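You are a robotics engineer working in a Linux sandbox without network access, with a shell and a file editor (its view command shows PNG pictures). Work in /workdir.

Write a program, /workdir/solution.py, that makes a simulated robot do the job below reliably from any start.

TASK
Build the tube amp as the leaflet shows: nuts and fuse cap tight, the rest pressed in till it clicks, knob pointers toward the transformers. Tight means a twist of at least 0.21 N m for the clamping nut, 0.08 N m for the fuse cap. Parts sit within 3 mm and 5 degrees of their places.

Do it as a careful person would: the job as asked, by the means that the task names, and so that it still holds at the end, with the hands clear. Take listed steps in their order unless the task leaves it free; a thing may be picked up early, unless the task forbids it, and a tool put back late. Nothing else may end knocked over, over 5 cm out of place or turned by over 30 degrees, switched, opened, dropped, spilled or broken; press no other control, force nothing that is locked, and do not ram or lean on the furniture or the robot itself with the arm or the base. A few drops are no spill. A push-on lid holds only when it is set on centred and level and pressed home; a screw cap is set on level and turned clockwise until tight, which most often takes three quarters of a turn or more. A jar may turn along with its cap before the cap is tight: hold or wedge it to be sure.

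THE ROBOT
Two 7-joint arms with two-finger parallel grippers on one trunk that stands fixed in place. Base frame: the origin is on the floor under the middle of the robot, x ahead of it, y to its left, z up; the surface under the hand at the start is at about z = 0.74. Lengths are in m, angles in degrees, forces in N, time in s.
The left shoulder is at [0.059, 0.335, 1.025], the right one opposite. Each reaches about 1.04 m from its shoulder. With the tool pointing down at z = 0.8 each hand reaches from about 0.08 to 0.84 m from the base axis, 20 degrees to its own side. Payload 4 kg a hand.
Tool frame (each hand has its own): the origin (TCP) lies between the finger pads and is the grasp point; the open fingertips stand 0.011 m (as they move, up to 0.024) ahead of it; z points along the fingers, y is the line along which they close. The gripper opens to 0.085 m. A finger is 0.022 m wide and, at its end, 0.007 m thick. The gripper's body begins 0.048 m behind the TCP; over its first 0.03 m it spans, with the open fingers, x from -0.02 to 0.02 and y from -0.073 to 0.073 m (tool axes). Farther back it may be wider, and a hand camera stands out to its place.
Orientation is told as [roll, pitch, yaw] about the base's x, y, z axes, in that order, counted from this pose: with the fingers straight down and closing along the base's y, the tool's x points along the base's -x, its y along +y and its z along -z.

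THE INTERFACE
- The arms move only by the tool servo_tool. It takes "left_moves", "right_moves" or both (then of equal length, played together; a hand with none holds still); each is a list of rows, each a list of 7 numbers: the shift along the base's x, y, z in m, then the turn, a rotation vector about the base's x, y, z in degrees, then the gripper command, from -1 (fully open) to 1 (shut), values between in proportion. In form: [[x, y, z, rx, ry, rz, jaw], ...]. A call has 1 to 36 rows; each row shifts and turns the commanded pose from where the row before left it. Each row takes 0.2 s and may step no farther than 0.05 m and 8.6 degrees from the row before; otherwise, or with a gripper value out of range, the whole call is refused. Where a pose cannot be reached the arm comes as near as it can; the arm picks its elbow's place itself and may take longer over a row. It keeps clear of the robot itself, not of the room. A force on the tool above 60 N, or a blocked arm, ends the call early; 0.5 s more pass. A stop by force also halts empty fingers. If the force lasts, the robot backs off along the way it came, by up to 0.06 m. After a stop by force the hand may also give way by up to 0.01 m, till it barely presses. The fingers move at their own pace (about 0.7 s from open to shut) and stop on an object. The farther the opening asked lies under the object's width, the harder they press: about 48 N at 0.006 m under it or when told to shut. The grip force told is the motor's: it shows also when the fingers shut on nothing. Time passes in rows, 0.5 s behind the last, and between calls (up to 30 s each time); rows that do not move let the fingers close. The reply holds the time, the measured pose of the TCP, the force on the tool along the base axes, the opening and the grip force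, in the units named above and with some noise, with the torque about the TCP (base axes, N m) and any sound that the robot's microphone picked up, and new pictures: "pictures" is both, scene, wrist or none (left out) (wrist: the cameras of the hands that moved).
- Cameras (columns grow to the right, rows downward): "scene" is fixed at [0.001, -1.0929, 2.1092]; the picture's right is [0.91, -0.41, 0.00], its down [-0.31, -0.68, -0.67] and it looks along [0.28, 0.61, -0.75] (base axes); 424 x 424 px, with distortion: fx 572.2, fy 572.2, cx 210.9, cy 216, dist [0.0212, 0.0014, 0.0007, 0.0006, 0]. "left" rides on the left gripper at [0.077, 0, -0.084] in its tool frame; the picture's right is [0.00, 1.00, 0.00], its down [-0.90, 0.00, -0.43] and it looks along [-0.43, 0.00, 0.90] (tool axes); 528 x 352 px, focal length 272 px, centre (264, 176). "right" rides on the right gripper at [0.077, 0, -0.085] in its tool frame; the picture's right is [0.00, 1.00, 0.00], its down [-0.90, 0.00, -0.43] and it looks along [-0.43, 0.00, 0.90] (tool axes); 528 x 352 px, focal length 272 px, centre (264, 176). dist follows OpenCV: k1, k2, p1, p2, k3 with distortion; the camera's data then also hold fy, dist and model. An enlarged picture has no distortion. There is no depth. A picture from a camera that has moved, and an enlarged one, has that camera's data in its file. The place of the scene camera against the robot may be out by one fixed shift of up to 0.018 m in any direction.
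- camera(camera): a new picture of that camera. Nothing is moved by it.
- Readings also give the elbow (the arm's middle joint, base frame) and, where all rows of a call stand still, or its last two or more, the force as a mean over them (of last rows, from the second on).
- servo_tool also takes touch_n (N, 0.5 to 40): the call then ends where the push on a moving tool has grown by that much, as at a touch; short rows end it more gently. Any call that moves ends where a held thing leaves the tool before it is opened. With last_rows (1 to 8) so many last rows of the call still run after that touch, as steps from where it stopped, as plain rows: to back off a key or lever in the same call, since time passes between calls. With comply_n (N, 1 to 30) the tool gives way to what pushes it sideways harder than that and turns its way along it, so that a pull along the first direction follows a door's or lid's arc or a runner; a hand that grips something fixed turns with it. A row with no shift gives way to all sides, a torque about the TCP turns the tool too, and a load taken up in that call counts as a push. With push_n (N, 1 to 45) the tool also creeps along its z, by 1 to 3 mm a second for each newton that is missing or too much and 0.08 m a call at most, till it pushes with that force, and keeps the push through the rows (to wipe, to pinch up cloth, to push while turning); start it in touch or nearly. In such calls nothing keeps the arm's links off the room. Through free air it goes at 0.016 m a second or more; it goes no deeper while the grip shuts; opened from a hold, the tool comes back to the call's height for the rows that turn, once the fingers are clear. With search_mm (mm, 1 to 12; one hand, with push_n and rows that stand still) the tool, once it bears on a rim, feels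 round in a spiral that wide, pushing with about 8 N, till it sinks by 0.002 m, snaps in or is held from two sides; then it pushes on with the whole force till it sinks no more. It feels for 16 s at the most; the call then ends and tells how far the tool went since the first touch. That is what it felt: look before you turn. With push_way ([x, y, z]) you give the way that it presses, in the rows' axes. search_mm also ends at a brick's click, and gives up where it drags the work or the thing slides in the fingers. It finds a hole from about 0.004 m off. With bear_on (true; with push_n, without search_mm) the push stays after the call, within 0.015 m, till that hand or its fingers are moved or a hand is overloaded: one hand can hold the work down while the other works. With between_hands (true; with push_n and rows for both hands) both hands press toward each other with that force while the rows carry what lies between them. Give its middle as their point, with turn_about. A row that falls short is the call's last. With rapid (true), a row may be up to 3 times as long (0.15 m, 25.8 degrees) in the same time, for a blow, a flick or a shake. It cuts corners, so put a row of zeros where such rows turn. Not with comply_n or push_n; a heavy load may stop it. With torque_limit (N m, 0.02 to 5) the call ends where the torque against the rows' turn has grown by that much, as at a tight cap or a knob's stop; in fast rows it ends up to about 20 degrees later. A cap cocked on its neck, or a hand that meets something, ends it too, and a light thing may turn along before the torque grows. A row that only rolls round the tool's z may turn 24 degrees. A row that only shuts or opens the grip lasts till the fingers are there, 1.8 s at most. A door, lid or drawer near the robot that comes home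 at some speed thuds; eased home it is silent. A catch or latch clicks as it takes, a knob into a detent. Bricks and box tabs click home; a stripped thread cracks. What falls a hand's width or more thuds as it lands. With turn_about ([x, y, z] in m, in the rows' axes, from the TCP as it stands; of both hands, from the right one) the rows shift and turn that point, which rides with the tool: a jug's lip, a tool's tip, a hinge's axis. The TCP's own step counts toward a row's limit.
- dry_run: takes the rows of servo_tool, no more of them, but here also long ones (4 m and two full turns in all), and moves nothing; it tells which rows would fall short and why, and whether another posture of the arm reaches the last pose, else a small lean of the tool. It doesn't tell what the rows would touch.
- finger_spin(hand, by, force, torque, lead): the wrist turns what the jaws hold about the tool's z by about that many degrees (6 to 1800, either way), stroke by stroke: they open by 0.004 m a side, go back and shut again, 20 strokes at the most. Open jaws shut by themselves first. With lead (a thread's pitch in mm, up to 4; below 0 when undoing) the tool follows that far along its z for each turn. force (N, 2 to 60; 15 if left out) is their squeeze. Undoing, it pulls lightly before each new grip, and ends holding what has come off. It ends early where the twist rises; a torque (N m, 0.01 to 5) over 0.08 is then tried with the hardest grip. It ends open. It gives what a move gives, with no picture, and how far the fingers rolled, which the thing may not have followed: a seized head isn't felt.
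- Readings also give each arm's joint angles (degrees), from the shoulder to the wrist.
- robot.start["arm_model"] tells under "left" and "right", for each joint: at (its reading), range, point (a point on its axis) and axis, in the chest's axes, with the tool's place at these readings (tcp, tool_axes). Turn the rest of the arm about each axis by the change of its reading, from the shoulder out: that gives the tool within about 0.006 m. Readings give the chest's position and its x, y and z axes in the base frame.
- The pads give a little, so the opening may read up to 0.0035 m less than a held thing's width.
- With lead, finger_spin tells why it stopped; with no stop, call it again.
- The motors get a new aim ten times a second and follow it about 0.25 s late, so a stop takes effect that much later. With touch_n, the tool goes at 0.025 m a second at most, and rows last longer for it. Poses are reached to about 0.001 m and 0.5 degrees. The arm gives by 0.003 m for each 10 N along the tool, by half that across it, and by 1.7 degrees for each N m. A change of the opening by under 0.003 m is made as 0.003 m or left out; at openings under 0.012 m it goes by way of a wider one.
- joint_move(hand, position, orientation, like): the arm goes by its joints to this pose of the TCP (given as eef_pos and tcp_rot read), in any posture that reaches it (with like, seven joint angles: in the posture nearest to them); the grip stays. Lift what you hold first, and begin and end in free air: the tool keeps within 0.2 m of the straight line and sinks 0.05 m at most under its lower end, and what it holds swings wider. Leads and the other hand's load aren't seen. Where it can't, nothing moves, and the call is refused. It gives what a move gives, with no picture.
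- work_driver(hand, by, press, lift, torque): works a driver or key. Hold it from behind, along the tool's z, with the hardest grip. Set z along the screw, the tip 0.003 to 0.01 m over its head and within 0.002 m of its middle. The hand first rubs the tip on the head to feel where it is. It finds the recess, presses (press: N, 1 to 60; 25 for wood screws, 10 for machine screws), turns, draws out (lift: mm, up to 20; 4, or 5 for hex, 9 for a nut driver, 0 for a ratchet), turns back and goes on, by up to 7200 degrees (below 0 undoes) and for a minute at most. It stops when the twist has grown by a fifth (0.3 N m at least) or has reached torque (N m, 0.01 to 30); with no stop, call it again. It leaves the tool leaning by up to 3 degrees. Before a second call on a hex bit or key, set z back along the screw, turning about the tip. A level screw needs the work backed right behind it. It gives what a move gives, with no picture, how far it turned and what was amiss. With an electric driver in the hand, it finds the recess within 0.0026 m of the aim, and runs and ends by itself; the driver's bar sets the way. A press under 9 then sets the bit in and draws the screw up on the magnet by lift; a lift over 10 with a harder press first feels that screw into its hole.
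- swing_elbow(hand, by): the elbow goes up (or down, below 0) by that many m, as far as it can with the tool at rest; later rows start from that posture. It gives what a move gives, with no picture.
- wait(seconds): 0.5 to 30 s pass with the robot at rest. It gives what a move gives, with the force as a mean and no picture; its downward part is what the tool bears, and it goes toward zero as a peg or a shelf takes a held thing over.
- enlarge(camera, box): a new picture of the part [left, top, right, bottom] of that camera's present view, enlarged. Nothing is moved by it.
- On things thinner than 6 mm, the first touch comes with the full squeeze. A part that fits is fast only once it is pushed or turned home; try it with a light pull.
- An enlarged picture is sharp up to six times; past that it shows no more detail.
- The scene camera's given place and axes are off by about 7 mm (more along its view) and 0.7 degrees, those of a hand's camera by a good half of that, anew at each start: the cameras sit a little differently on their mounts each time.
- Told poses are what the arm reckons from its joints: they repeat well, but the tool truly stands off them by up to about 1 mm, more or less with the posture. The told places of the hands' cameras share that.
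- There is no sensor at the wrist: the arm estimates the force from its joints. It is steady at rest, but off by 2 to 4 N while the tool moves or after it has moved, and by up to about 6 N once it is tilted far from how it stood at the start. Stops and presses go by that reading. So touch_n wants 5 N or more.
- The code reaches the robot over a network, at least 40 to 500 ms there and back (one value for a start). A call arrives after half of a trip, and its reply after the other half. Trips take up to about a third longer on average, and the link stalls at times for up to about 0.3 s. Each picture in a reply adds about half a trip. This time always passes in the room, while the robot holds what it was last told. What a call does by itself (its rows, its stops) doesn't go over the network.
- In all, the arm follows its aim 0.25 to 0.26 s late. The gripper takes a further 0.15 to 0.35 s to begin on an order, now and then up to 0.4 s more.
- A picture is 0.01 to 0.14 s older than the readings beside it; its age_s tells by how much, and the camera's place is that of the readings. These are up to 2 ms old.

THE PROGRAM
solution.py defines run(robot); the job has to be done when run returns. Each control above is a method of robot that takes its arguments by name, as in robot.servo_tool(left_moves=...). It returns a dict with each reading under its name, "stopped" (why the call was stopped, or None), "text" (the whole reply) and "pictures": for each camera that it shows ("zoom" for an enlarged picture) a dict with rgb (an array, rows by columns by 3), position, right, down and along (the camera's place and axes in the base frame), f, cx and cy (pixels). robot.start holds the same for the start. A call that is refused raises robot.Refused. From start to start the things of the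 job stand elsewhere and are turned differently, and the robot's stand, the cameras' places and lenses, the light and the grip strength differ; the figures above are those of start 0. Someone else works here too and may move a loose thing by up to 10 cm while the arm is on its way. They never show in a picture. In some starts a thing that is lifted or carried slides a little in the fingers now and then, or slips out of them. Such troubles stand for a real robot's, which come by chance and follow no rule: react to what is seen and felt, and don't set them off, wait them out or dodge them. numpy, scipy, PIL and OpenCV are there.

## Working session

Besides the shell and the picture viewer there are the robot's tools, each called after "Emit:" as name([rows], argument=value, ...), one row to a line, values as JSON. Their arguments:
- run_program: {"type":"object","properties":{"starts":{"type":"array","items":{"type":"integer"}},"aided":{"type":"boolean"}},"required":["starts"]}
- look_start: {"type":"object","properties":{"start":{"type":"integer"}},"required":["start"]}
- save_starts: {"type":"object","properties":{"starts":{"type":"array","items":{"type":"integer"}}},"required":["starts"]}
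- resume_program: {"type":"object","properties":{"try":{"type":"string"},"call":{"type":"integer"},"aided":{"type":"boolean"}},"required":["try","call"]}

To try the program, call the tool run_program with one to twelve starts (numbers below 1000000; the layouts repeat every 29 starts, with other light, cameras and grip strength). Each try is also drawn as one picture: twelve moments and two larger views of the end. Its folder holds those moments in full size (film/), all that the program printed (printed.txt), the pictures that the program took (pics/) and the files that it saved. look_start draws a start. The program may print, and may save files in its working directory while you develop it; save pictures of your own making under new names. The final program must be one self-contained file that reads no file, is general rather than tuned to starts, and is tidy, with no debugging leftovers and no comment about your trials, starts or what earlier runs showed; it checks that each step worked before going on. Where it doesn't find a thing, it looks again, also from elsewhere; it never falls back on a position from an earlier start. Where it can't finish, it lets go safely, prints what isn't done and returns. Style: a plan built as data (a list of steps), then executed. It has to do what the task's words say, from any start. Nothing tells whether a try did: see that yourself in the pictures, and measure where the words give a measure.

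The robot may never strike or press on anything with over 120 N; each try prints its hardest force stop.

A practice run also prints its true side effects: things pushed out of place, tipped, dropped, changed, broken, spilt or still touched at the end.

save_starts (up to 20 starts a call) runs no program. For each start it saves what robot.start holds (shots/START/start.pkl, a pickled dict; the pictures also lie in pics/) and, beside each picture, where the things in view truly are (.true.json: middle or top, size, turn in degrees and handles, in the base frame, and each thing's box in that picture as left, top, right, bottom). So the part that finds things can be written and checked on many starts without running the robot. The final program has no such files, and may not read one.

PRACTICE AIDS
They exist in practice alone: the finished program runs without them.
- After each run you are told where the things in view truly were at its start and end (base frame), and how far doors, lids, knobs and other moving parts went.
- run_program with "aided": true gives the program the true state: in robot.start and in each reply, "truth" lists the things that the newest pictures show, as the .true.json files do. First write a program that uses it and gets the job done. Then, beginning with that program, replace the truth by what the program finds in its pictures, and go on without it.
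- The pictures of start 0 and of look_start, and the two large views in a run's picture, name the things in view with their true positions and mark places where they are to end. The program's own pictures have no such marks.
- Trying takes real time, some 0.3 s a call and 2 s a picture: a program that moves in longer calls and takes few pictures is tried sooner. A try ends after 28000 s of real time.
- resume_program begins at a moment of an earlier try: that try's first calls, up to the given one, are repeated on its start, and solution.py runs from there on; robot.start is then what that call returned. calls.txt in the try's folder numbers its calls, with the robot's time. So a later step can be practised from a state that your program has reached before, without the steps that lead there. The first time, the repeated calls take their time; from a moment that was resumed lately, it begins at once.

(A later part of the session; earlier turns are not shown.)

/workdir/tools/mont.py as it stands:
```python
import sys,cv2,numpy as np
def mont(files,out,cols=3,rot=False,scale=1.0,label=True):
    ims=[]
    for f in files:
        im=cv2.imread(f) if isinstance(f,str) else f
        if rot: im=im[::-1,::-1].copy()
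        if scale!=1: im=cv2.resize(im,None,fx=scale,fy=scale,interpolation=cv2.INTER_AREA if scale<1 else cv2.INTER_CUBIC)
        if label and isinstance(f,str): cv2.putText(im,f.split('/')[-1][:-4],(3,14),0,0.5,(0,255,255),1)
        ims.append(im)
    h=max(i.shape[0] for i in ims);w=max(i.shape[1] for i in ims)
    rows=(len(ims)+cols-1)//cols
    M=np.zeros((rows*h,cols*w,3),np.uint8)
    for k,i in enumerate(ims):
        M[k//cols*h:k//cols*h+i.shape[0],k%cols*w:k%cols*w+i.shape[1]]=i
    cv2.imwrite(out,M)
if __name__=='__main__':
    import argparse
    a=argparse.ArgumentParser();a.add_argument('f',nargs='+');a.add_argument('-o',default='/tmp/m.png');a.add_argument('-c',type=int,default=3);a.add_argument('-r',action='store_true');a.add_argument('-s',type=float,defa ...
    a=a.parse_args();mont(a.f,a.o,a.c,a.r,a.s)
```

View /tmp/m.png

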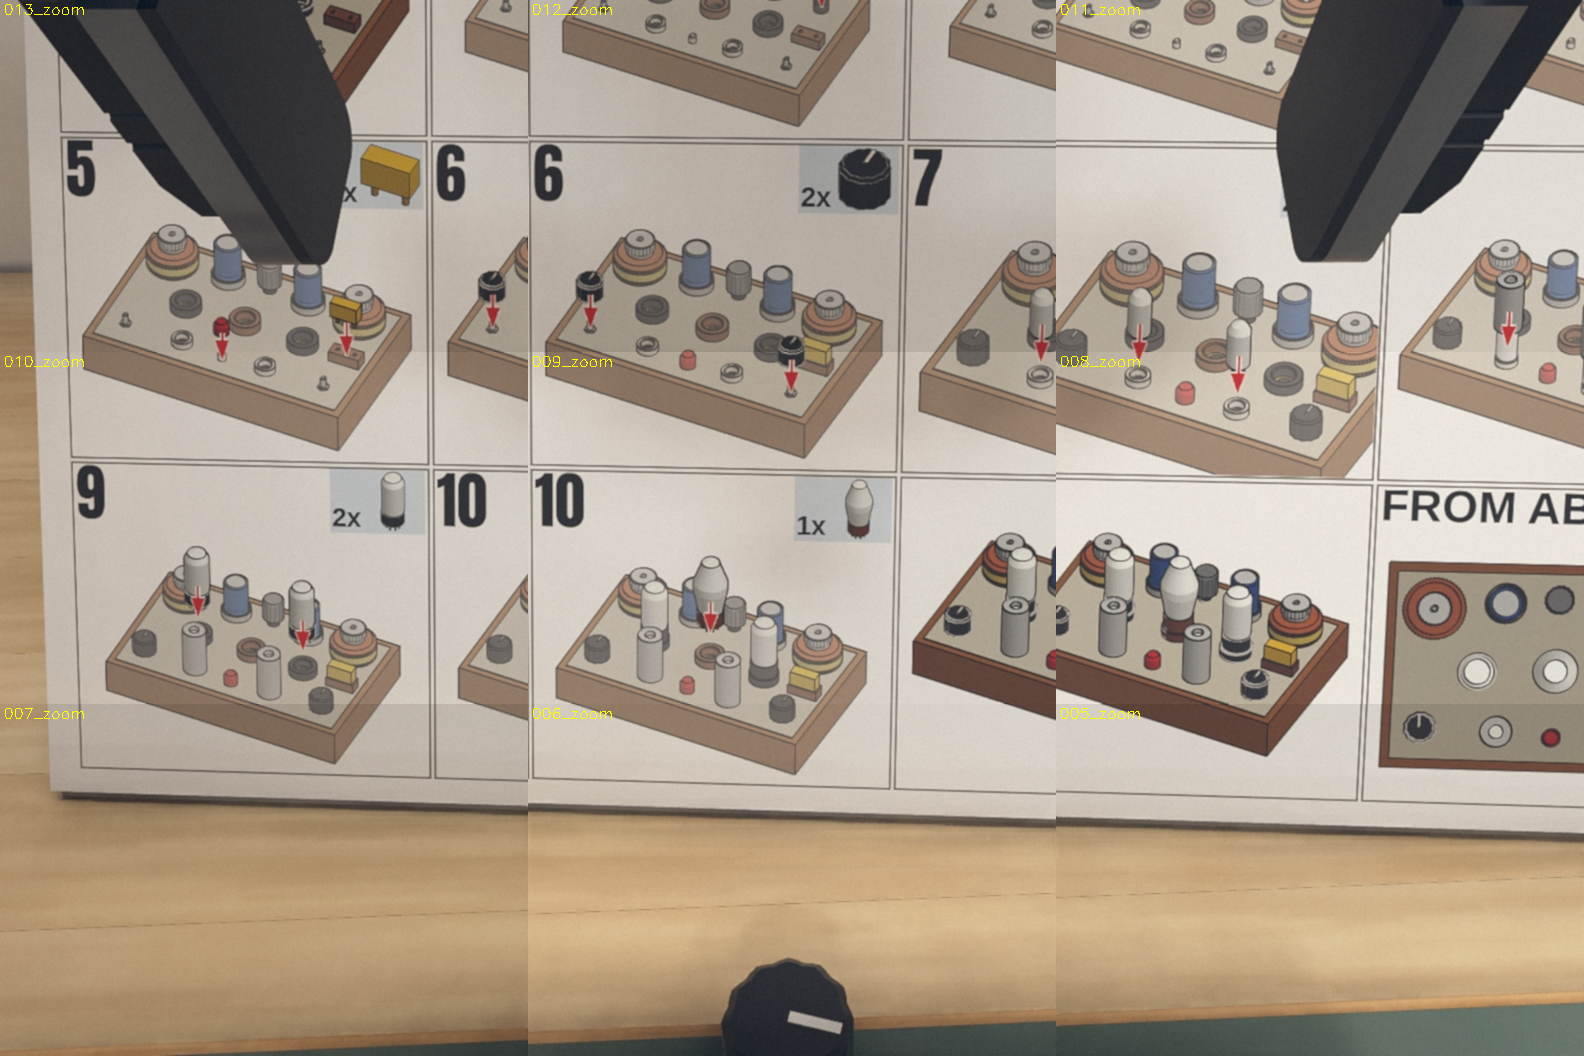

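View /tmp/m2.png

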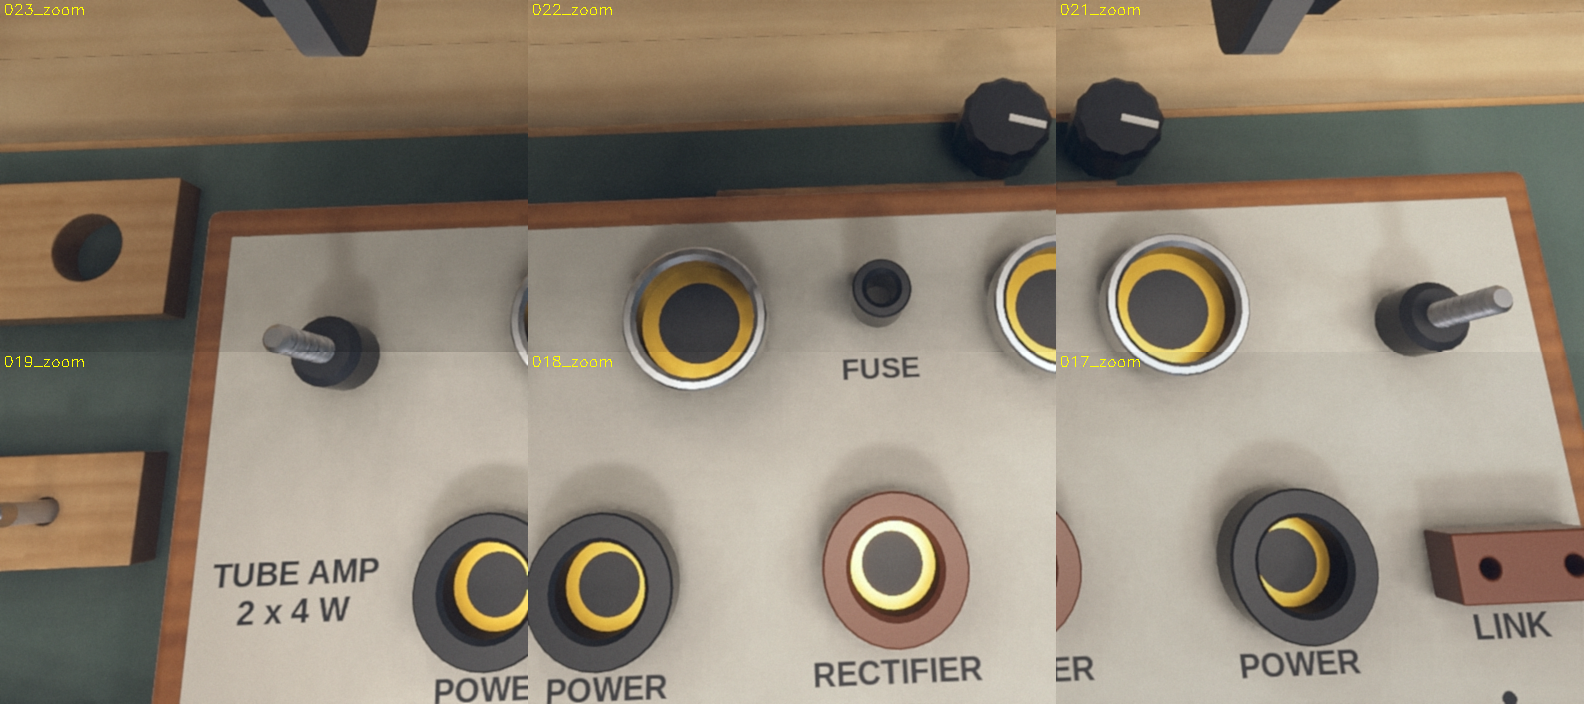

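```bash
cd /workdir; python3 -c "
import mujoco; print(mujoco.__version__)"; for g in osmesa egl; do MUJOCO_GL=$g timeout 60 python3 -c "
import mujoco
m=mujoco.MjModel.from_xml_string('<mujoco><worldbody><geom size=\"1\"/></worldbody></mujoco>')
r=mujoco.Renderer(m,100,100);d=mujoco.MjData(m);mujoco.mj_forward(m,d);r.update_scene(d);print('$g',r.render().mean())" 2>&1 | tail -1; done; lscpu | grep -E "Model name|Flags" | cut -c1-900; df -h /workdir /tmp; cat runs/004_start14/pics/005_zoom.json; hostname
python3 -c "
import numpy as np,time
a=np.random.rand(2000,2000).astype(np.float32);t=time.time();a@a;print(16/(time.time()-t),'GFLOPS')"
```

```text
3.10.0
AttributeError: 'NoneType' object has no attribute 'glGetError'
AttributeError: 'NoneType' object has no attribute 'eglQueryString'
Filesystem      Size  Used Avail Use% Mounted on
/dev/vda        252G  1.5G   80G   2% /
/dev/vda        252G  1.5G   80G   2% /
{"position": [0.4519, -0.1296, 0.995], "right": [-0.0014, 1.0, 0.0019], "down": [0.5664, -0.0008, 0.8241], "along": [0.8241, 0.0023, -0.5664], "f": 1064.9, "cx": 641.4, "cy": 610.1, "age_s": 0.073}350.7621352372689 GFLOPSbash: lscpu: command not found
bash: hostname: command not found
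```

```bash
cd /workdir; cat > ex.py <<'EOF'
"""exploration helpers"""
import numpy as np, pickle, time
from scipy.spatial.transform import Rotation as Rot
R0=np.diag([-1.,1,-1])
def rpy2R(rpy): return Rot.from_euler('xyz',rpy,degrees=True).as_matrix()@R0
def R2rpy(R): return Rot.from_matrix(R@R0).as_euler('xyz',degrees=True)
def Rz(a): return Rot.from_euler('z',a,degrees=True).as_matrix()
def Ry(a): return Rot.from_euler('y',a,degrees=True).as_matrix()
def Rx(a): return Rot.from_euler('x',a,degrees=True).as_matrix()
CAMP=np.array([0.077,0,-0.0845])
CAMR=np.array([[0,1,0],[-0.903,0,-0.4296],[-0.4296,0,0.903]]).T
class Ex:
    def __init__(s,robot):
        s.r=robot; s.last=robot.start; s.shots=[]
        s.jaw={h:(-1 if s.last[h+'_width']>0.083 else 1) for h in('left','right')}
    def pose(s,h): return np.array(s.last[h+'_eef_pos']),rpy2R(s.last[h+'_tcp_rot'])
    def call(s,name,**k):
        t=time.time()
        r=getattr(s.r,name)(**k)
        if 'left_eef_pos' in r: s.last=r
        return r
    def move(s,h,p,R=None,jaw=None,step=0.04,turn=7,**k):
        p0,Ra=s.pose(h)
        if R is None: R=Ra
        if jaw is not None: s.jaw[h]=jaw
        d=np.array(p)-p0; w=Rot.from_matrix(R@Ra.T).as_rotvec(degrees=True)
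        n=int(max(1,np.ceil(np.linalg.norm(d)/step),np.ceil(np.linalg.norm(w)/turn)))
        rows=[[*map(float,d/n),*map(float,w/n),s.jaw[h]]]*n
        while rows:
            r=s.call('servo_tool',**{h+'_moves':rows[:36]},**k); rows=rows[36:]
            if r['stopped']: print('STOP',r['stopped']); break
        return r
    def grip(s,h,w):
        s.jaw[h]=float(np.clip(1-2*w/0.085,-1,1))
        return s.call('servo_tool',**{h+'_moves':[[0,0,0,0,0,0,s.jaw[h]]]})
    def lookat(s,h,T,dist,yaw,tilt,side=0):
        """camera looks at T; tilt=0: camera axis vertical"""
        R=Rz(yaw)@Rx(side)@Ry(25.44-tilt)@R0
        c=np.array(T)-R@CAMR[:,2]*dist
        return s.move(h,c-R@CAMP,R)
    def snap(s,h,T=None,size=None,tag='',box=None):
        p,R=s.pose(h) if h!='scene' else (None,None)
        if T is None and box is None: r=s.r.camera(camera=h); pic=r['pictures'][h]
        else:
            if box is None:
                q=CAMR.T@(R.T@(np.array(T)-p)-CAMP)
                u,v=264+272.3*q[0]/q[2],176+272.3*q[1]/q[2]
                hh=max(30,min(176,272.3*size/2/q[2])); ww=hh*1.5
                u=np.clip(u,ww,528-ww);v=np.clip(v,hh,352-hh)
                box=[int(u-ww),int(v-hh),int(u+ww),int(v+hh)]
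            r=s.r.enlarge(camera=h,box=box); pic=r['pictures']['zoom']
        d=dict(pic);d.update(tag=tag,hand=h,tp=p,tR=R,box=box,truth=r.get('truth'),width=s.last.get(h+'_width'),joints=s.last.get(h+'_joint angles'))
        s.shots.append(d); return d
    def save(s,name='shots.pkl'): pickle.dump(s.shots,open(name,'wb'))
EOF
cat > solution.py <<'EOF'
import sys,os,time,socket
sys.path.insert(0,'/workdir')
from ex import *
def run(robot):
    print(os.getcwd(),socket.gethostname(),os.cpu_count(),os.listdir('.'))
    e=Ex(robot)
    C=np.array([0.45,-0.075,0.79])
    t=time.time()
    e.move('right',[0.35,-0.42,1.1])
    for yaw,tilt,side in [(0,0,0),(0,25,0),(-45,25,0),(-90,25,0),(-90,0,0),(-135,25,0),(45,25,0),(0,45,0)]:
        r=e.lookat('left',C,0.27,yaw,tilt,side)
        print(yaw,tilt,r['left_joint angles'],r['left_eef_pos'],r['left_tcp_rot'],time.time()-t)
        d=e.snap('left',tag='chassis'); print(time.time()-t)
        for bx in ([114,76,264,176],[264,76,414,176],[114,176,264,276],[264,176,414,276]):
            e.snap('left',box=bx,tag='chz')
    print({k:v for k,v in e.shots[-1].items() if k!='rgb'})
    print(robot.enlarge(camera='left',box=[100,100,150,200])['text'])
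    e.save()
EOF
```

```text
(no output)
```

Emit:
run_program(starts=[14])

```text
start 14: the program ran to its end; ended at 48 s after 50 calls; force stops 0; side effects: none; picture: runs/005_start14/film.png
truly, at the start (base frame, m): ring transformer middle [0.251, 0.25, 0.765], turned 14.0 degrees; ring transformer middle [0.288, 0.021, 0.765], turned 110.0 degrees; cartridge fuse middle [0.452, 0.119, 0.768], turned -88.0 degrees; clamping nut middle [0.264, 0.165, 0.76], turned -108.0 degrees; can capacitor middle [0.344, -0.385, 0.766], turned -97.0 degrees; power tube middle [0.522, 0.246, 0.795], turned -88.0 degrees; small tube middle [0.545, 0.372, 0.75], turned 76.0 degrees; tube shield middle [0.346, -0.431, 0.766], turned 104.0 degrees; pointer knob middle [0.36, -0.264, 0.762], turned -150.0 degrees; clamping nut middle [0.264, -0.065, 0.76], turned -92.0 degrees; can capacitor middle [0.456, -0.348, 0.766], turned 83.0 degrees; power tube middle [0.378, 0.109, 0.767], turned -11.0 degrees; small tube middle [0.45, 0.181, 0.784], turned -88.0 degrees; tube shield middle [0.538, -0.335, 0.766], turned -33.0 degrees; pointer knob middle [0.565, -0.122, 0.762], turned 166.0 degrees; rectifier tube middle [0.525, 0.184, 0.802], turned -88.0 degrees
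truly, at the end (base frame, m): ring transformer middle [0.251, 0.25, 0.765], turned 14.0 degrees; ring transformer middle [0.288, 0.021, 0.765], turned 110.0 degrees; cartridge fuse middle [0.452, 0.119, 0.768], turned -88.0 degrees; clamping nut middle [0.264, 0.165, 0.76], turned -108.0 degrees; can capacitor middle [0.344, -0.385, 0.766], turned -97.0 degrees; power tube middle [0.522, 0.246, 0.795], turned -88.0 degrees; small tube middle [0.545, 0.372, 0.75], turned 76.0 degrees; tube shield middle [0.346, -0.431, 0.766], turned 104.0 degrees; pointer knob middle [0.36, -0.264, 0.762], turned -150.0 degrees; clamping nut middle [0.264, -0.065, 0.76], turned -92.0 degrees; can capacitor middle [0.456, -0.348, 0.766], turned 83.0 degrees; power tube middle [0.378, 0.109, 0.767], turned -11.0 degrees; small tube middle [0.45, 0.181, 0.784], turned -88.0 degrees; tube shield middle [0.538, -0.335, 0.766], turned -33.0 degrees; pointer knob middle [0.565, -0.122, 0.762], turned 166.0 degrees; rectifier tube middle [0.525, 0.184, 0.802], turned -88.0 degrees
/workdir/runs/005_start14 vm 2 ['.link', 'solution.py', 'printed.txt', 'pics']
0 0 [32.2, 63.6, -21.1, 25.0, 1.6, 111.5, 135.3] [0.4831, -0.0748, 0.9513] [0.2, 25.1, 0.1] 3.908169984817505
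4.756268501281738
0 25 [38.0, 37.1, -18.6, 74.3, 11.0, 70.7, 123.2] [0.4139, -0.0744, 0.9481] [-0.2, 0.8, 0.1] 10.788573741912842
11.514434099197388
-45 25 [30.1, 36.8, -28.9, 77.3, 18.1, 70.7, 165.1] [0.4215, -0.0484, 0.9506] [0.3, 0.2, -45.3] 18.867521286010742
19.645347356796265
-90 25 [15.0, 79.1, -115.2, 73.7, 85.5, 117.3, 175.1] [0.449, -0.0381, 0.9494] [-0.3, 0.3, -87.4] 25.235373497009277
26.058345794677734
-90 0 [15.6, 78.8, -114.7, 73.2, 85.4, 117.6, 175.1] [0.447, -0.0393, 0.9497] [-0.2, 1.0, -87.5] 30.79549741744995
31.77719759941101
-135 25 [15.7, 78.7, -114.5, 73.6, 85.6, 117.5, 175.3] [0.4472, -0.0401, 0.9495] [0.4, 1.0, -88.0] 37.86972761154175
38.91654300689697
45 25 [20.3, 60.0, -78.9, 67.4, 57.9, 91.6, 49.5] [0.4229, -0.1019, 0.9489] [-0.2, 0.7, 45.2] 49.78051495552063
50.97237753868103
0 45 [22.5, 54.4, -80.7, 96.4, 73.1, 86.6, 65.8] [0.3598, -0.0748, 0.9272] [0.0, -19.7, -0.5] 58.07098364830017
59.068756341934204
{'position': array([ 0.2599, -0.0741,  0.9815]), 'right': array([3.6e-03, 1.0e+00, 9.0e-04]), 'down': array([ 0.7065, -0.0032,  0.7077]), 'along': array([ 0.7077, -0.0019, -0.7066]), 'f': 958.4, 'cx': 0.0, 'cy': 0.0, 'age_s': 0.074, 'tag': 'chz', 'hand': 'left', 'tp': array([ 0.3598, -0.0748,  0.9272]), 'tR': array([[-9.41434696e-01,  8.72653550e-03,  3.37082423e-01],
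       [ 8.21577613e-03,  9.99961923e-01, -2.94167374e-03],
       [-3.37095258e-01, -4.33680869e-19, -9.41470545e-01]]), 'box': [264, 176, 414, 276], 'truth': None, 'width': 0.0852, 'joints': [22.5, 54.4, -80.7, 96.4, 73.1, 86.6, 65.8]}
3.52 times; it has an f, cx and cy of its own
```

```bash
cd /workdir; cat > tools/sh.py <<'EOF'
import sys,pickle,cv2,numpy as np
sys.path.insert(0,'/workdir/tools')
from mont import mont
import argparse
a=argparse.ArgumentParser();a.add_argument('f');a.add_argument('i');a.add_argument('-o',default='/tmp/m.png');a.add_argument('-c',type=int,default=3);a.add_argument('-r',action='store_true');a.add_argument('-s',type=float,default=1)
a=a.parse_args()
S=pickle.load(open(a.f,'rb'))
idx=eval(a.i)
ims=[]
for i in idx:
    if i>=len(S): break
    im=S[i]['rgb'][:,:,::-1].copy()
    if a.r: im=im[::-1,::-1].copy()
    cv2.putText(im,f"{i} {S[i]['tag']}",(3,14),0,0.5,(0,255,255),1)
    ims.append(im)
mont(ims,a.o,a.c,False,a.s)
print(len(S))
EOF
python3 tools/sh.py runs/005_start14/shots.pkl '[0,5,10,15,30,35]' ; python3 tools/sh.py runs/005_start14/shots.pkl '[39,38,37,36]' -r -c 2 -o /tmp/m2.png -s 1.5
```

```text
40
40
```

View /tmp/m.png

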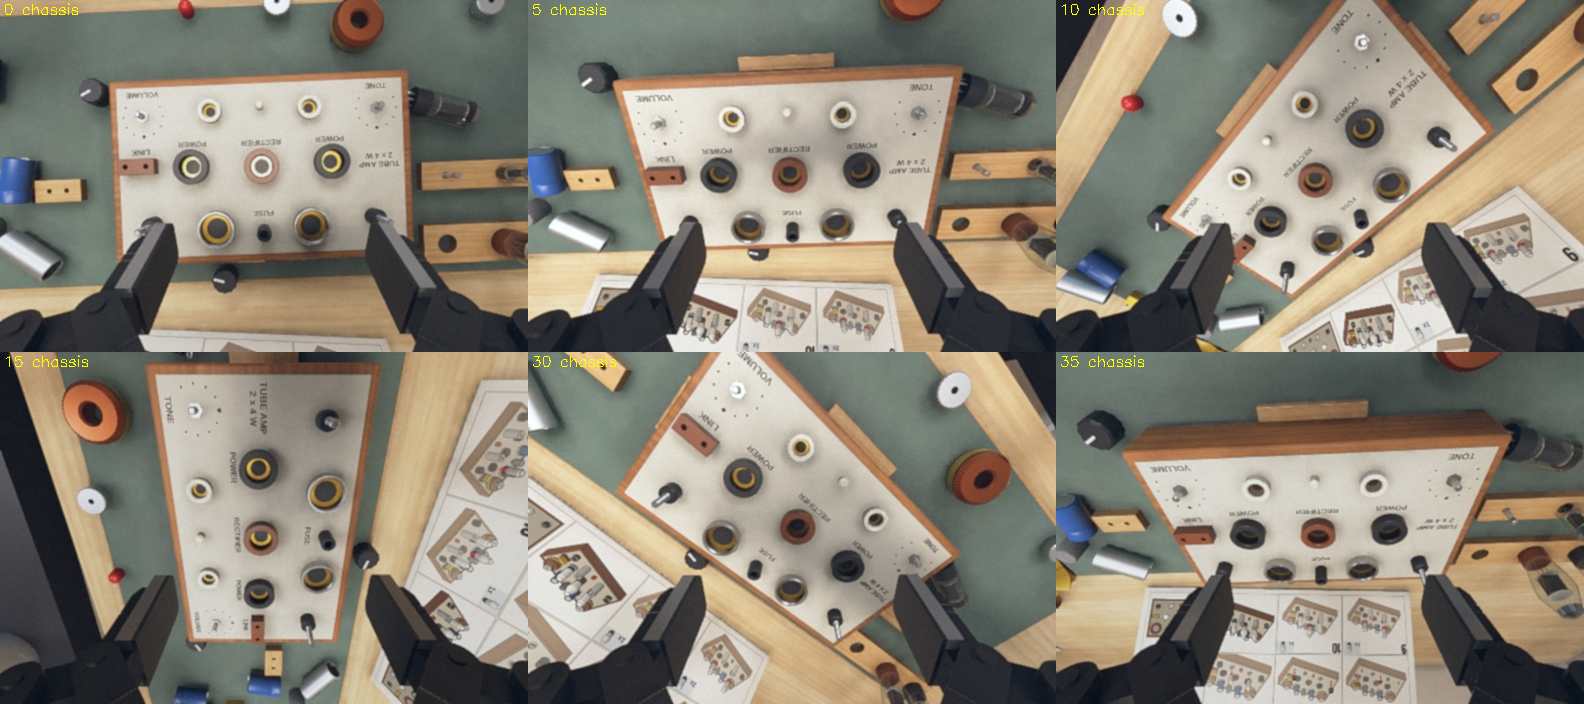

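View /tmp/m2.png

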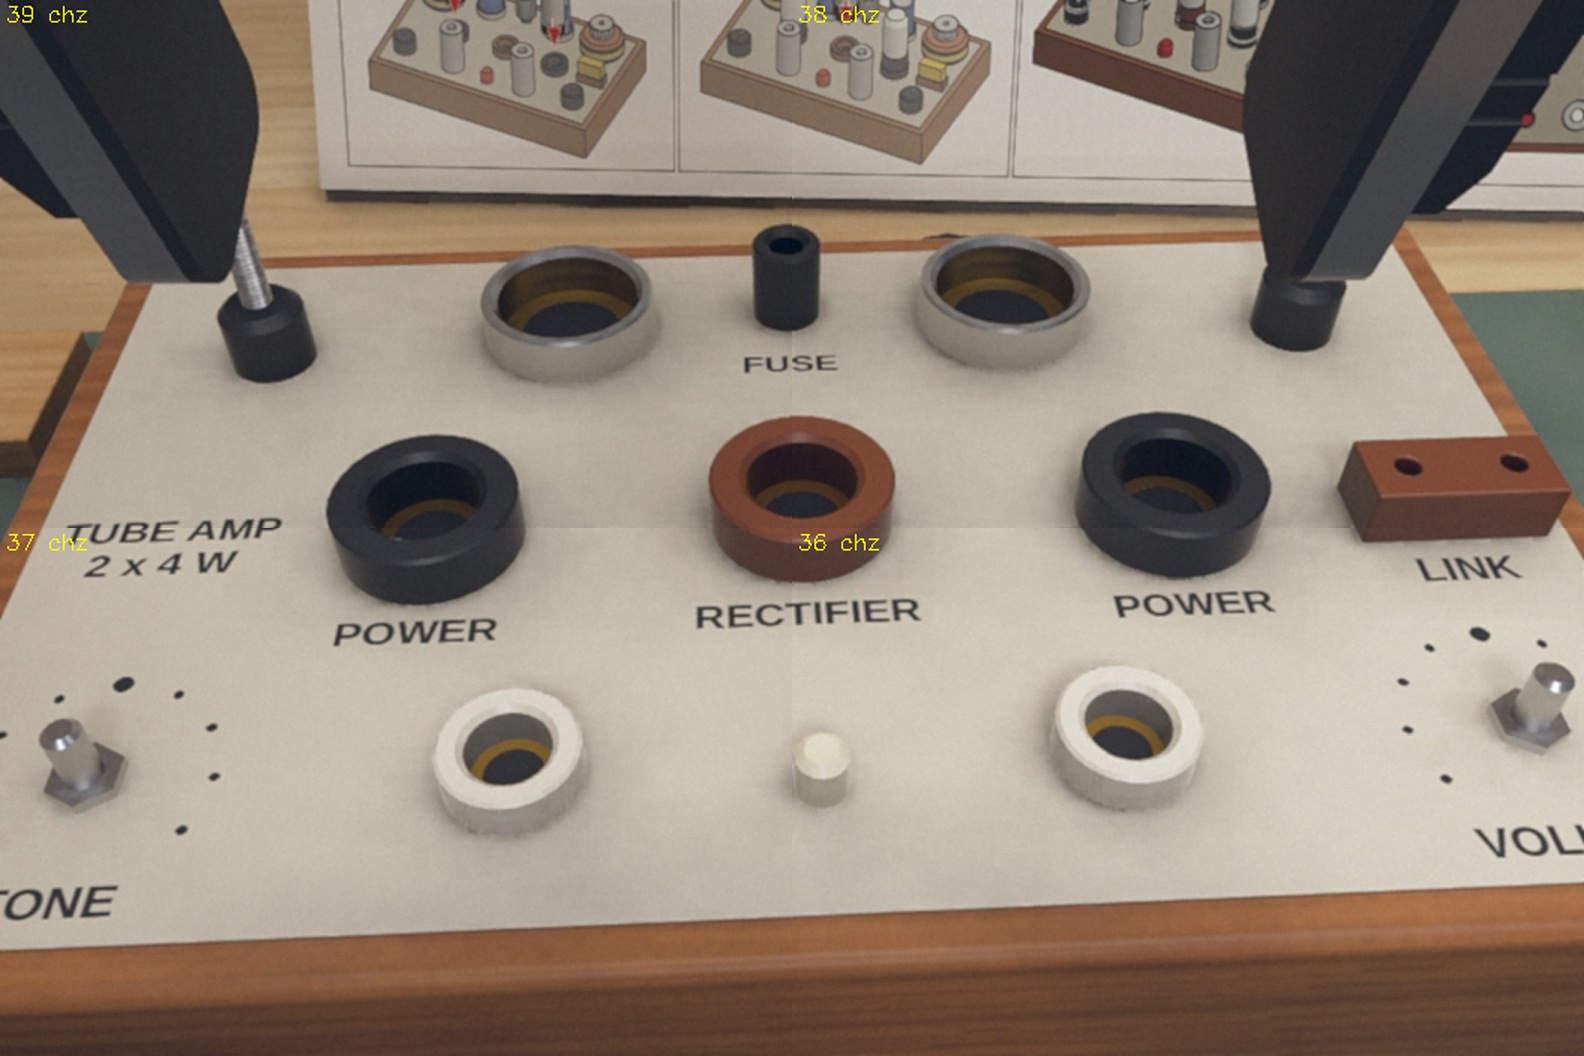

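```bash
cd /workdir; cat > /tmp/k.py <<'EOF'
import pickle,numpy as np
from scipy.spatial.transform import Rotation as Rot
np.set_printoptions(precision=4,suppress=True)
for st in (0,5):
  s=pickle.load(open(f'shots/{st}/start.pkl','rb'))
  for h in ('left','right'):
    m=s['arm_model'][h]
    R=np.eye(3);t=np.zeros(3)
    P=[];A=[]
    for i in range(7):
        p=R@np.array(m['point'][i])+t;a=R@np.array(m['axis'][i]);a/=np.linalg.norm(a)
        P.append(p);A.append(a)
        Q=Rot.from_rotvec(-a*np.radians(m['at'][i])).as_matrix()
        R=Q@R;t=Q@(t-p)+p
    print(h);print(np.hstack([P,A]));print(R@np.array(m['tcp'])+t);print(R@np.array(m['tool_axes']).T)
EOF
python3 /tmp/k.py
```

```text
left
[[ 0.06    0.33   -0.1284  0.      0.     -1.    ]
 [ 0.06    0.3353  0.      0.0001  1.      0.    ]
 [ 0.06    0.3417  0.2104  0.0001 -0.      1.    ]
 [ 0.0601  0.3354  0.4207  0.0001  1.      0.    ]
 [ 0.06    0.329   0.6292  0.0001  0.0001  1.    ]
 [ 0.0601  0.3288  0.7351  0.0002  1.     -0.0001]
 [ 0.06    0.3287  0.9026  0.0001 -0.      1.    ]]
[0.06   0.3286 1.0446]
[[-1.     -0.0002  0.0001]
 [ 0.0002 -1.     -0.    ]
 [ 0.0001 -0.      1.    ]]
right
[[ 0.06   -0.33   -0.1284  0.      0.      1.    ]
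 [ 0.06   -0.3354 -0.      0.      1.      0.    ]
 [ 0.0599 -0.3417  0.2104 -0.      0.     -1.    ]
 [ 0.06   -0.3354  0.4208  0.      1.     -0.    ]
 [ 0.0599 -0.329   0.6293 -0.     -0.0001 -1.    ]
 [ 0.0599 -0.3288  0.7352 -0.      1.     -0.0001]
 [ 0.06   -0.3287  0.9027 -0.0001  0.     -1.    ]]
[ 0.0599 -0.3287  1.0447]
[[-1.      0.      0.0001]
 [-0.     -1.     -0.    ]
 [ 0.0001 -0.      1.    ]]
left
[[ 0.06    0.33   -0.1284  0.      0.     -1.    ]
 [ 0.06    0.3354 -0.      0.      1.      0.    ]
 [ 0.06    0.3417  0.2104 -0.     -0.      1.    ]
 [ 0.0599  0.3354  0.4207  0.0001  1.      0.    ]
 [ 0.0599  0.329   0.6292 -0.      0.      1.    ]
 [ 0.0599  0.3288  0.7351 -0.0001  1.      0.    ]
 [ 0.0599  0.3287  0.9025 -0.0001 -0.0001  1.    ]]
[0.0599 0.3287 1.0446]
[[-1.      0.0001 -0.0001]
 [-0.0001 -1.     -0.0001]
 [-0.0001 -0.0001  1.    ]]
right
[[ 0.06   -0.33   -0.1284  0.      0.      1.    ]
 [ 0.06   -0.3353 -0.      0.0001  1.      0.    ]
 [ 0.06   -0.3417  0.2104  0.0001 -0.     -1.    ]
 [ 0.06   -0.3354  0.4208  0.      1.      0.0001]
 [ 0.0599 -0.329   0.6292  0.0002  0.     -1.    ]
 [ 0.0599 -0.3288  0.7352  0.      1.      0.    ]
 [ 0.0599 -0.3287  0.9026  0.0001  0.     -1.    ]]
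[ 0.0598 -0.3287  1.0447]
[[-1.      0.0001 -0.0001]
 [-0.0001 -1.     -0.    ]
 [-0.0001 -0.      1.    ]]
```

```bash
cd /workdir; ls . runs tools
```

```text
.:
__pycache__
ex.py
pics
runs
shots
solution.py
start0
tools

runs:
003_start14
004_start14
005_start14

tools:
mont.py
sh.py
```

```bash
cd /workdir; cat >> ex.py <<'EOF'

LIM=np.array([175,126,175,145,175,117,175.])
L1,L2,L3=0.4208,0.3143,0.3095
def zyz(M,sg):
    b=np.arccos(np.clip(M[:,2,2],-1,1))*sg
    a=np.arctan2(M[:,1,2]*sg,M[:,0,2]*sg); c=np.arctan2(M[:,2,1]*sg,-M[:,2,0]*sg)
    return np.degrees(np.stack([a,b,c],1))
def ik(h,p,R,sw=np.arange(-100,101,5.)):
    s=1 if h=='left' else -1
    S=np.array([0.06,0.33*s,1.0247]); W=np.array(p)-L3*R[:,2]; D=W-S; d=np.linalg.norm(D)
    if d>L1+L2-0.004 or d<0.25: return np.zeros((0,7)),np.zeros((0,3)),W,np.zeros(0)
    w=D/d; up=np.array([0,0,1.])-w*w[2]; up/=np.linalg.norm(up); sd=np.cross(up,w)*s
    a=(L1**2-L2**2+d*d)/(2*d); r=np.sqrt(L1**2-a*a); ph=np.radians(sw)[:,None]
    E=S+a*w+r*(np.cos(ph)*up+np.sin(ph)*sd)
    u=(E-S)/L1; v=(W-E)/L2; n=np.cross(u,v); n/=np.linalg.norm(n,axis=1)[:,None]
    q4=np.degrees(np.arccos((u*v).sum(1)))
    Ru=np.stack([np.cross(n,u),n,u],2); Rf=np.stack([np.cross(n,v),n,v],2)
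    M=Rf.transpose(0,2,1)@R@np.diag([-1.,-1,1])
    Q=[]
    for s2 in (1,-1):
        A=zyz(Ru,1);B=zyz(M,s2)
        Q.append(np.stack([-s*A[:,0],A[:,1],s*A[:,2],q4,s*B[:,0],B[:,1],s*B[:,2]],1))
    return np.vstack(Q),np.vstack([E,E]),W,np.r_[sw,sw]
def best(h,p,R):
    Q,E,W,sw=ik(h,p,R)
    if not len(Q): return None
    mg=(LIM-np.abs(Q)).min(1)
    c=np.abs(sw-15)*0.3+np.maximum(0,25-mg)*4+(Q[:,5]<0)*20
    k=np.argmin(c)
    return Q[k] if mg[k]>3 else None
def go(s,h,p,R):
    q=best(h,p,R)
    if q is None: print('no ik',h,p); return None
    try: return s.call('joint_move',hand=h,position=[*map(float,p)],orientation=[*map(float,R2rpy(R))],like=[*map(float,q)])
    except s.r.Refused as x: print('refused',x); return None
def viewpose(T,dist,yaw,tilt,row=130):
    """camera sees T at image row `row`; tilt: of the sight line from vertical"""
    off=np.degrees(np.arctan((176-row)/272.3))
    R=Rz(yaw)@Ry(25.44-off-tilt)@R0
    ray=R@CAMR@np.array([0,(row-176)/272.3,1]); ray/=np.linalg.norm(ray)
    return np.array(T)-ray*dist-R@CAMP,R
Ex.go=go
EOF
python3 - <<'EOF'
import sys;sys.path.insert(0,'/workdir')
from ex import *
np.set_printoptions(precision=1,suppress=True)
Q,E,W,sw=ik('left',[0.5106,0.1857,1.0209],R0);print(Q[22:28],sw[22:28])
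Q,E,W,sw=ik('right',[0.4098,-0.2077,1.0987],R0);print(Q[21:26])
for yaw in range(-180,180,30): print(yaw,best('left',[0.5,0.1,0.8],Rz(yaw)@R0),best('right',[0.5,-0.1,0.8],Rz(yaw)@R0))
EOF
cat > solution.py <<'EOF'
import sys,os,time,socket
sys.path.insert(0,'/workdir')
from ex import *
def run(robot):
    e=Ex(robot)
    things={}
    def note(tr):
        for t in tr or []: things[(t['name'],tuple(t['centre']))]=t
    note(robot.start['truth'])
    t0=time.time()
    e.go('left',[0.35,0.45,1.1],R0)
    e.go('right',[0.35,-0.45,1.1],R0)
    note(e.snap('right',tag='ov')['truth'])
    note(e.snap('left',tag='ov')['truth'])
    print(len(things))
    seen=set()
    for h in ('left','right'):
      for k,t in sorted(things.items(),key=lambda kv:kv[0][1][1]):
        c=np.array(t['centre'])
        if (c[1]>0)!=(h=='left'): continue
        key=(t['name'],t['tilt']>10,c[2]-min(t['size'])/2<0.745)
        if key in seen: continue
        seen.add(key)
        for yaw,tilt in [(0,0),(90,35),(-90,35),(180,25)]:
            p,R=viewpose(c,0.24,yaw,tilt)
            if p[2]<0.89: p[2]=0.89
            if best(h,p,R) is None or p[0]>0.62: continue
            if e.go(h,p,R) is None: continue
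            d=e.snap(h,c,max(t['size'])*1.15,tag=t['name']); d['thing']=t
      e.go(h,[0.35,0.45 if h=='left' else -0.45,1.1],R0)
    print(time.time()-t0)
    e.save()
EOF
```

```text
[[  4.5  24.7 -20.4  81.    8.6  75.9 154.7]
 [ -1.3  25.9 -29.9  81.   12.9  76.6 150.9]
 [ -6.4  27.4 -38.6  81.   17.1  77.5 147.3]
 [-10.7  29.3 -46.6  81.   21.2  78.7 143.7]
 [-14.2  31.4 -53.7  81.   25.2  80.2 140.3]
 [-17.   33.7 -60.3  81.   29.1  81.9 136.9]] [10. 15. 20. 25. 30. 35.]
[[ -0.9   8.5 -24.   88.2   3.5  84.  156.8]
 [-16.1  10.2 -43.   88.2   7.   84.4 152.8]
 [-25.8  12.4 -56.6  88.2  10.4  85.  148.9]
 [-31.7  15.  -66.4  88.2  13.8  85.8 145. ]
 [-35.2  17.8 -73.8  88.2  17.1  86.9 141.2]]
-180 [ 14.1  43.6 -21.7  94.8  20.9  45.6 -45.1] [ 14.1  43.6 -21.7  94.8  20.9  45.6 -45.1]
-150 [ 14.1  43.6 -21.7  94.8  20.9  45.6 -75.1] [ 14.1  43.6 -21.7  94.8  20.9  45.6 -15.1]
-120 [  14.1   43.6  -21.7   94.8   20.9   45.6 -105.1] [ 14.1  43.6 -21.7  94.8  20.9  45.6  14.9]
-90 [  14.1   43.6  -21.7   94.8   20.9   45.6 -135.1] [ 14.1  43.6 -21.7  94.8  20.9  45.6  44.9]
-60 [  27.6   41.9    0.    94.8   -0.    43.3 -147.6] [ 14.1  43.6 -21.7  94.8  20.9  45.6  74.9]
-30 [  0.1  50.7 -47.   94.8  43.9  54.6 146.6] [ 14.1  43.6 -21.7  94.8  20.9  45.6 104.9]
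0 [ 14.1  43.6 -21.7  94.8  20.9  45.6 134.9] [ 14.1  43.6 -21.7  94.8  20.9  45.6 134.9]
30 [ 14.1  43.6 -21.7  94.8  20.9  45.6 104.9] [  0.1  50.7 -47.   94.8  43.9  54.6 146.6]
60 [ 14.1  43.6 -21.7  94.8  20.9  45.6  74.9] [  27.6   41.9    0.    94.8   -0.    43.3 -147.6]
90 [ 14.1  43.6 -21.7  94.8  20.9  45.6  44.9] [  14.1   43.6  -21.7   94.8   20.9   45.6 -135.1]
120 [ 14.1  43.6 -21.7  94.8  20.9  45.6  14.9] [  14.1   43.6  -21.7   94.8   20.9   45.6 -105.1]
150 [ 14.1  43.6 -21.7  94.8  20.9  45.6 -15.1] [ 14.1  43.6 -21.7  94.8  20.9  45.6 -75.1]
```

Emit:
run_program(starts=[14,8,17], aided=true)

```text
start 14: the program ran to its end; ended at 387 s after 94 calls; force stops 0; side effects: none; picture: runs/006_start14/film.png
truly, at the start (base frame, m): ring transformer middle [0.251, 0.25, 0.765], turned 14.0 degrees; ring transformer middle [0.288, 0.021, 0.765], turned 110.0 degrees; cartridge fuse middle [0.452, 0.119, 0.768], turned -88.0 degrees; clamping nut middle [0.264, 0.165, 0.76], turned -108.0 degrees; can capacitor middle [0.344, -0.385, 0.766], turned -97.0 degrees; power tube middle [0.522, 0.246, 0.795], turned -88.0 degrees; small tube middle [0.545, 0.372, 0.75], turned 76.0 degrees; tube shield middle [0.346, -0.431, 0.766], turned 104.0 degrees; pointer knob middle [0.36, -0.264, 0.762], turned -150.0 degrees; clamping nut middle [0.264, -0.065, 0.76], turned -92.0 degrees; can capacitor middle [0.456, -0.348, 0.766], turned 83.0 degrees; power tube middle [0.378, 0.109, 0.767], turned -11.0 degrees; small tube middle [0.45, 0.181, 0.784], turned -88.0 degrees; tube shield middle [0.538, -0.335, 0.766], turned -33.0 degrees; pointer knob middle [0.565, -0.122, 0.762], turned 166.0 degrees; rectifier tube middle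 [0.525, 0.184, 0.802], turned -88.0 degrees
truly, at the end (base frame, m): ring transformer middle [0.251, 0.25, 0.765], turned 14.0 degrees; ring transformer middle [0.288, 0.021, 0.765], turned 110.0 degrees; cartridge fuse middle [0.452, 0.119, 0.768], turned -88.0 degrees; clamping nut middle [0.264, 0.165, 0.76], turned -108.0 degrees; can capacitor middle [0.344, -0.385, 0.766], turned -97.0 degrees; power tube middle [0.522, 0.246, 0.795], turned -88.0 degrees; small tube middle [0.545, 0.372, 0.75], turned 76.0 degrees; tube shield middle [0.346, -0.431, 0.766], turned 104.0 degrees; pointer knob middle [0.36, -0.264, 0.762], turned -150.0 degrees; clamping nut middle [0.264, -0.065, 0.76], turned -92.0 degrees; can capacitor middle [0.456, -0.348, 0.766], turned 83.0 degrees; power tube middle [0.378, 0.109, 0.767], turned -11.0 degrees; small tube middle [0.45, 0.181, 0.784], turned -88.0 degrees; tube shield middle [0.538, -0.335, 0.766], turned -33.0 degrees; pointer knob middle [0.565, -0.122, 0.762], turned 166.0 degrees; rectifier tube middle [0.525, 0.184, 0.802], turned -88.0 degrees
16
479.27790999412537

start 8: the program ran to its end; ended at 407 s after 108 calls; force stops 0; side effects: none; picture: runs/006_start8/film.png
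truly, at the start (base frame, m): ring transformer middle [0.353, 0.398, 0.761], turned -142.0 degrees; ring transformer middle [0.427, 0.25, 0.765], turned 134.0 degrees; cartridge fuse middle [0.49, 0.232, 0.768], turned -86.0 degrees; clamping nut middle [0.282, 0.389, 0.754], turned 163.0 degrees; can capacitor middle [0.362, -0.027, 0.766], turned 168.0 degrees; power tube middle [0.494, 0.453, 0.755], turned -89.0 degrees; small tube middle [0.417, 0.319, 0.762], turned 121.0 degrees; tube shield middle [0.521, -0.307, 0.766], turned -89.0 degrees; pointer knob middle [0.418, -0.354, 0.754], turned -144.0 degrees; clamping nut middle [0.336, 0.165, 0.76], turned 24.0 degrees; can capacitor middle [0.376, -0.315, 0.766], turned 12.0 degrees; power tube middle [0.342, 0.061, 0.767], turned -104.0 degrees; small tube middle [0.646, 0.28, 0.75], turned 158.0 degrees; tube shield middle [0.327, -0.105, 0.766], turned 18.0 degrees; pointer knob middle [0.605, -0.185, 0.762], turned 88.0 degrees; rectifier tube middle [0.56, 0.3, 0.802], turned -86.0 degrees
truly, at the end (base frame, m): ring transformer middle [0.353, 0.398, 0.761], turned -142.0 degrees; ring transformer middle [0.427, 0.25, 0.765], turned 134.0 degrees; cartridge fuse middle [0.49, 0.232, 0.768], turned -86.0 degrees; clamping nut middle [0.282, 0.389, 0.754], turned 163.0 degrees; can capacitor middle [0.362, -0.027, 0.766], turned 168.0 degrees; power tube middle [0.494, 0.453, 0.755], turned -89.0 degrees; small tube middle [0.417, 0.319, 0.762], turned 121.0 degrees; tube shield middle [0.521, -0.307, 0.766], turned -89.0 degrees; pointer knob middle [0.418, -0.354, 0.754], turned -144.0 degrees; clamping nut middle [0.336, 0.165, 0.76], turned 24.0 degrees; can capacitor middle [0.376, -0.315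, 0.766], turned 12.0 degrees; power tube middle [0.342, 0.061, 0.767], turned -104.0 degrees; small tube middle [0.646, 0.28, 0.75], turned 158.0 degrees; tube shield middle [0.327, -0.105, 0.766], turned 18.0 degrees; pointer knob middle [0.605, -0.185, 0.762], turned 88.0 degrees; rectifier tube middle [0.56, 0.3, 0.802], turned -86.0 degrees
16
477.2786855697632

start 17: the program ran to its end; ended at 381 s after 94 calls; force stops 0; side effects: none; picture: runs/006_start17/film.png
truly, at the start (base frame, m): ring transformer middle [0.415, 0.388, 0.765], turned -87.0 degrees; ring transformer middle [0.419, 0.293, 0.765], turned -87.0 degrees; cartridge fuse middle [0.5, 0.28, 0.768], turned -87.0 degrees; clamping nut middle [0.319, 0.443, 0.754], turned -53.0 degrees; can capacitor middle [0.335, -0.25, 0.766], turned -34.0 degrees; power tube middle [0.569, 0.407, 0.795], turned -87.0 degrees; small tube middle [0.494, 0.404, 0.784], turned -87.0 degrees; tube shield middle [0.344, 0.058, 0.766], turned -50.0 degrees; pointer knob middle [0.34, -0.073, 0.762], turned -106.0 degrees; clamping nut middle [0.304, 0.307, 0.76], turned 106.0 degrees; can capacitor middle [0.345, -0.019, 0.766], turned -158.0 degrees; power tube middle [0.307, 0.208, 0.766], turned 28.0 degrees; small tube middle [0.497, 0.342, 0.784], turned -87.0 degrees; tube shield middle [0.41, -0.239, 0.766], turned -108.0 degrees; pointer knob middle [0.496, -0.178, 0.762], turned 128.0 degrees; rectifier tube middle [0.347, 0.374, 0.77], turned 11.0 degrees
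truly, at the end (base frame, m): ring transformer middle [0.415, 0.388, 0.765], turned -87.0 degrees; ring transformer middle [0.419, 0.293, 0.765], turned -87.0 degrees; cartridge fuse middle [0.5, 0.28, 0.768], turned -87.0 degrees; clamping nut middle [0.319, 0.443, 0.754], turned -53.0 degrees; can capacitor middle [0.335, -0.25, 0.766], turned -34.0 degrees; power tube middle [0.569, 0.407, 0.795], turned -87.0 degrees; small tube middle [0.494, 0.404, 0.784], turned -87.0 degrees; tube shield middle [0.344, 0.058, 0.766], turned -50.0 degrees; pointer knob middle [0.34, -0.073, 0.762], turned -106.0 degrees; clamping nut middle [0.304, 0.307, 0.76], turned 106.0 degrees; can capacitor middle [0.345, -0.019, 0.766], turned -158.0 degrees; power tube middle [0.307, 0.208, 0.766], turned 28.0 degrees; small tube middle [0.497, 0.342, 0.784], turned -87.0 degrees; tube shield middle [0.41, -0.239, 0.766], turned -108.0 degrees; pointer knob middle [0.496, -0.178, 0.762], turned 128.0 degrees; rectifier tube middle [0.347, 0.374, 0.77], turned 11.0 degrees
16
441.6232533454895
```

```bash
cd /workdir; python3 - <<'EOF'
import pickle,sys,cv2,collections
sys.path.insert(0,'tools')
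from mont import mont
G=collections.defaultdict(list)
for st in (14,8,17):
    S=pickle.load(open(f'runs/006_start{st}/shots.pkl','rb'))
    for i,d in enumerate(S):
        im=d['rgb'][::-1,::-1,::-1].copy()
        cv2.putText(im,f"{st}:{i} f{d['f']:.0f}",(3,14),0,0.5,(0,255,255),1)
        G[d['tag']].append(im if d['tag']=='ov' else im[:,60:-60])
for k,v in G.items():
    print(k,len(v)); mont(v,f"/tmp/g_{k.replace(' ','_')}.png",4 if k!='ov' else 3)
EOF
```

```text
ov 6
ring transformer 16
power tube 24
cartridge fuse 12
clamping nut 20
small tube 16
rectifier tube 12
tube shield 12
can capacitor 12
pointer knob 15
```

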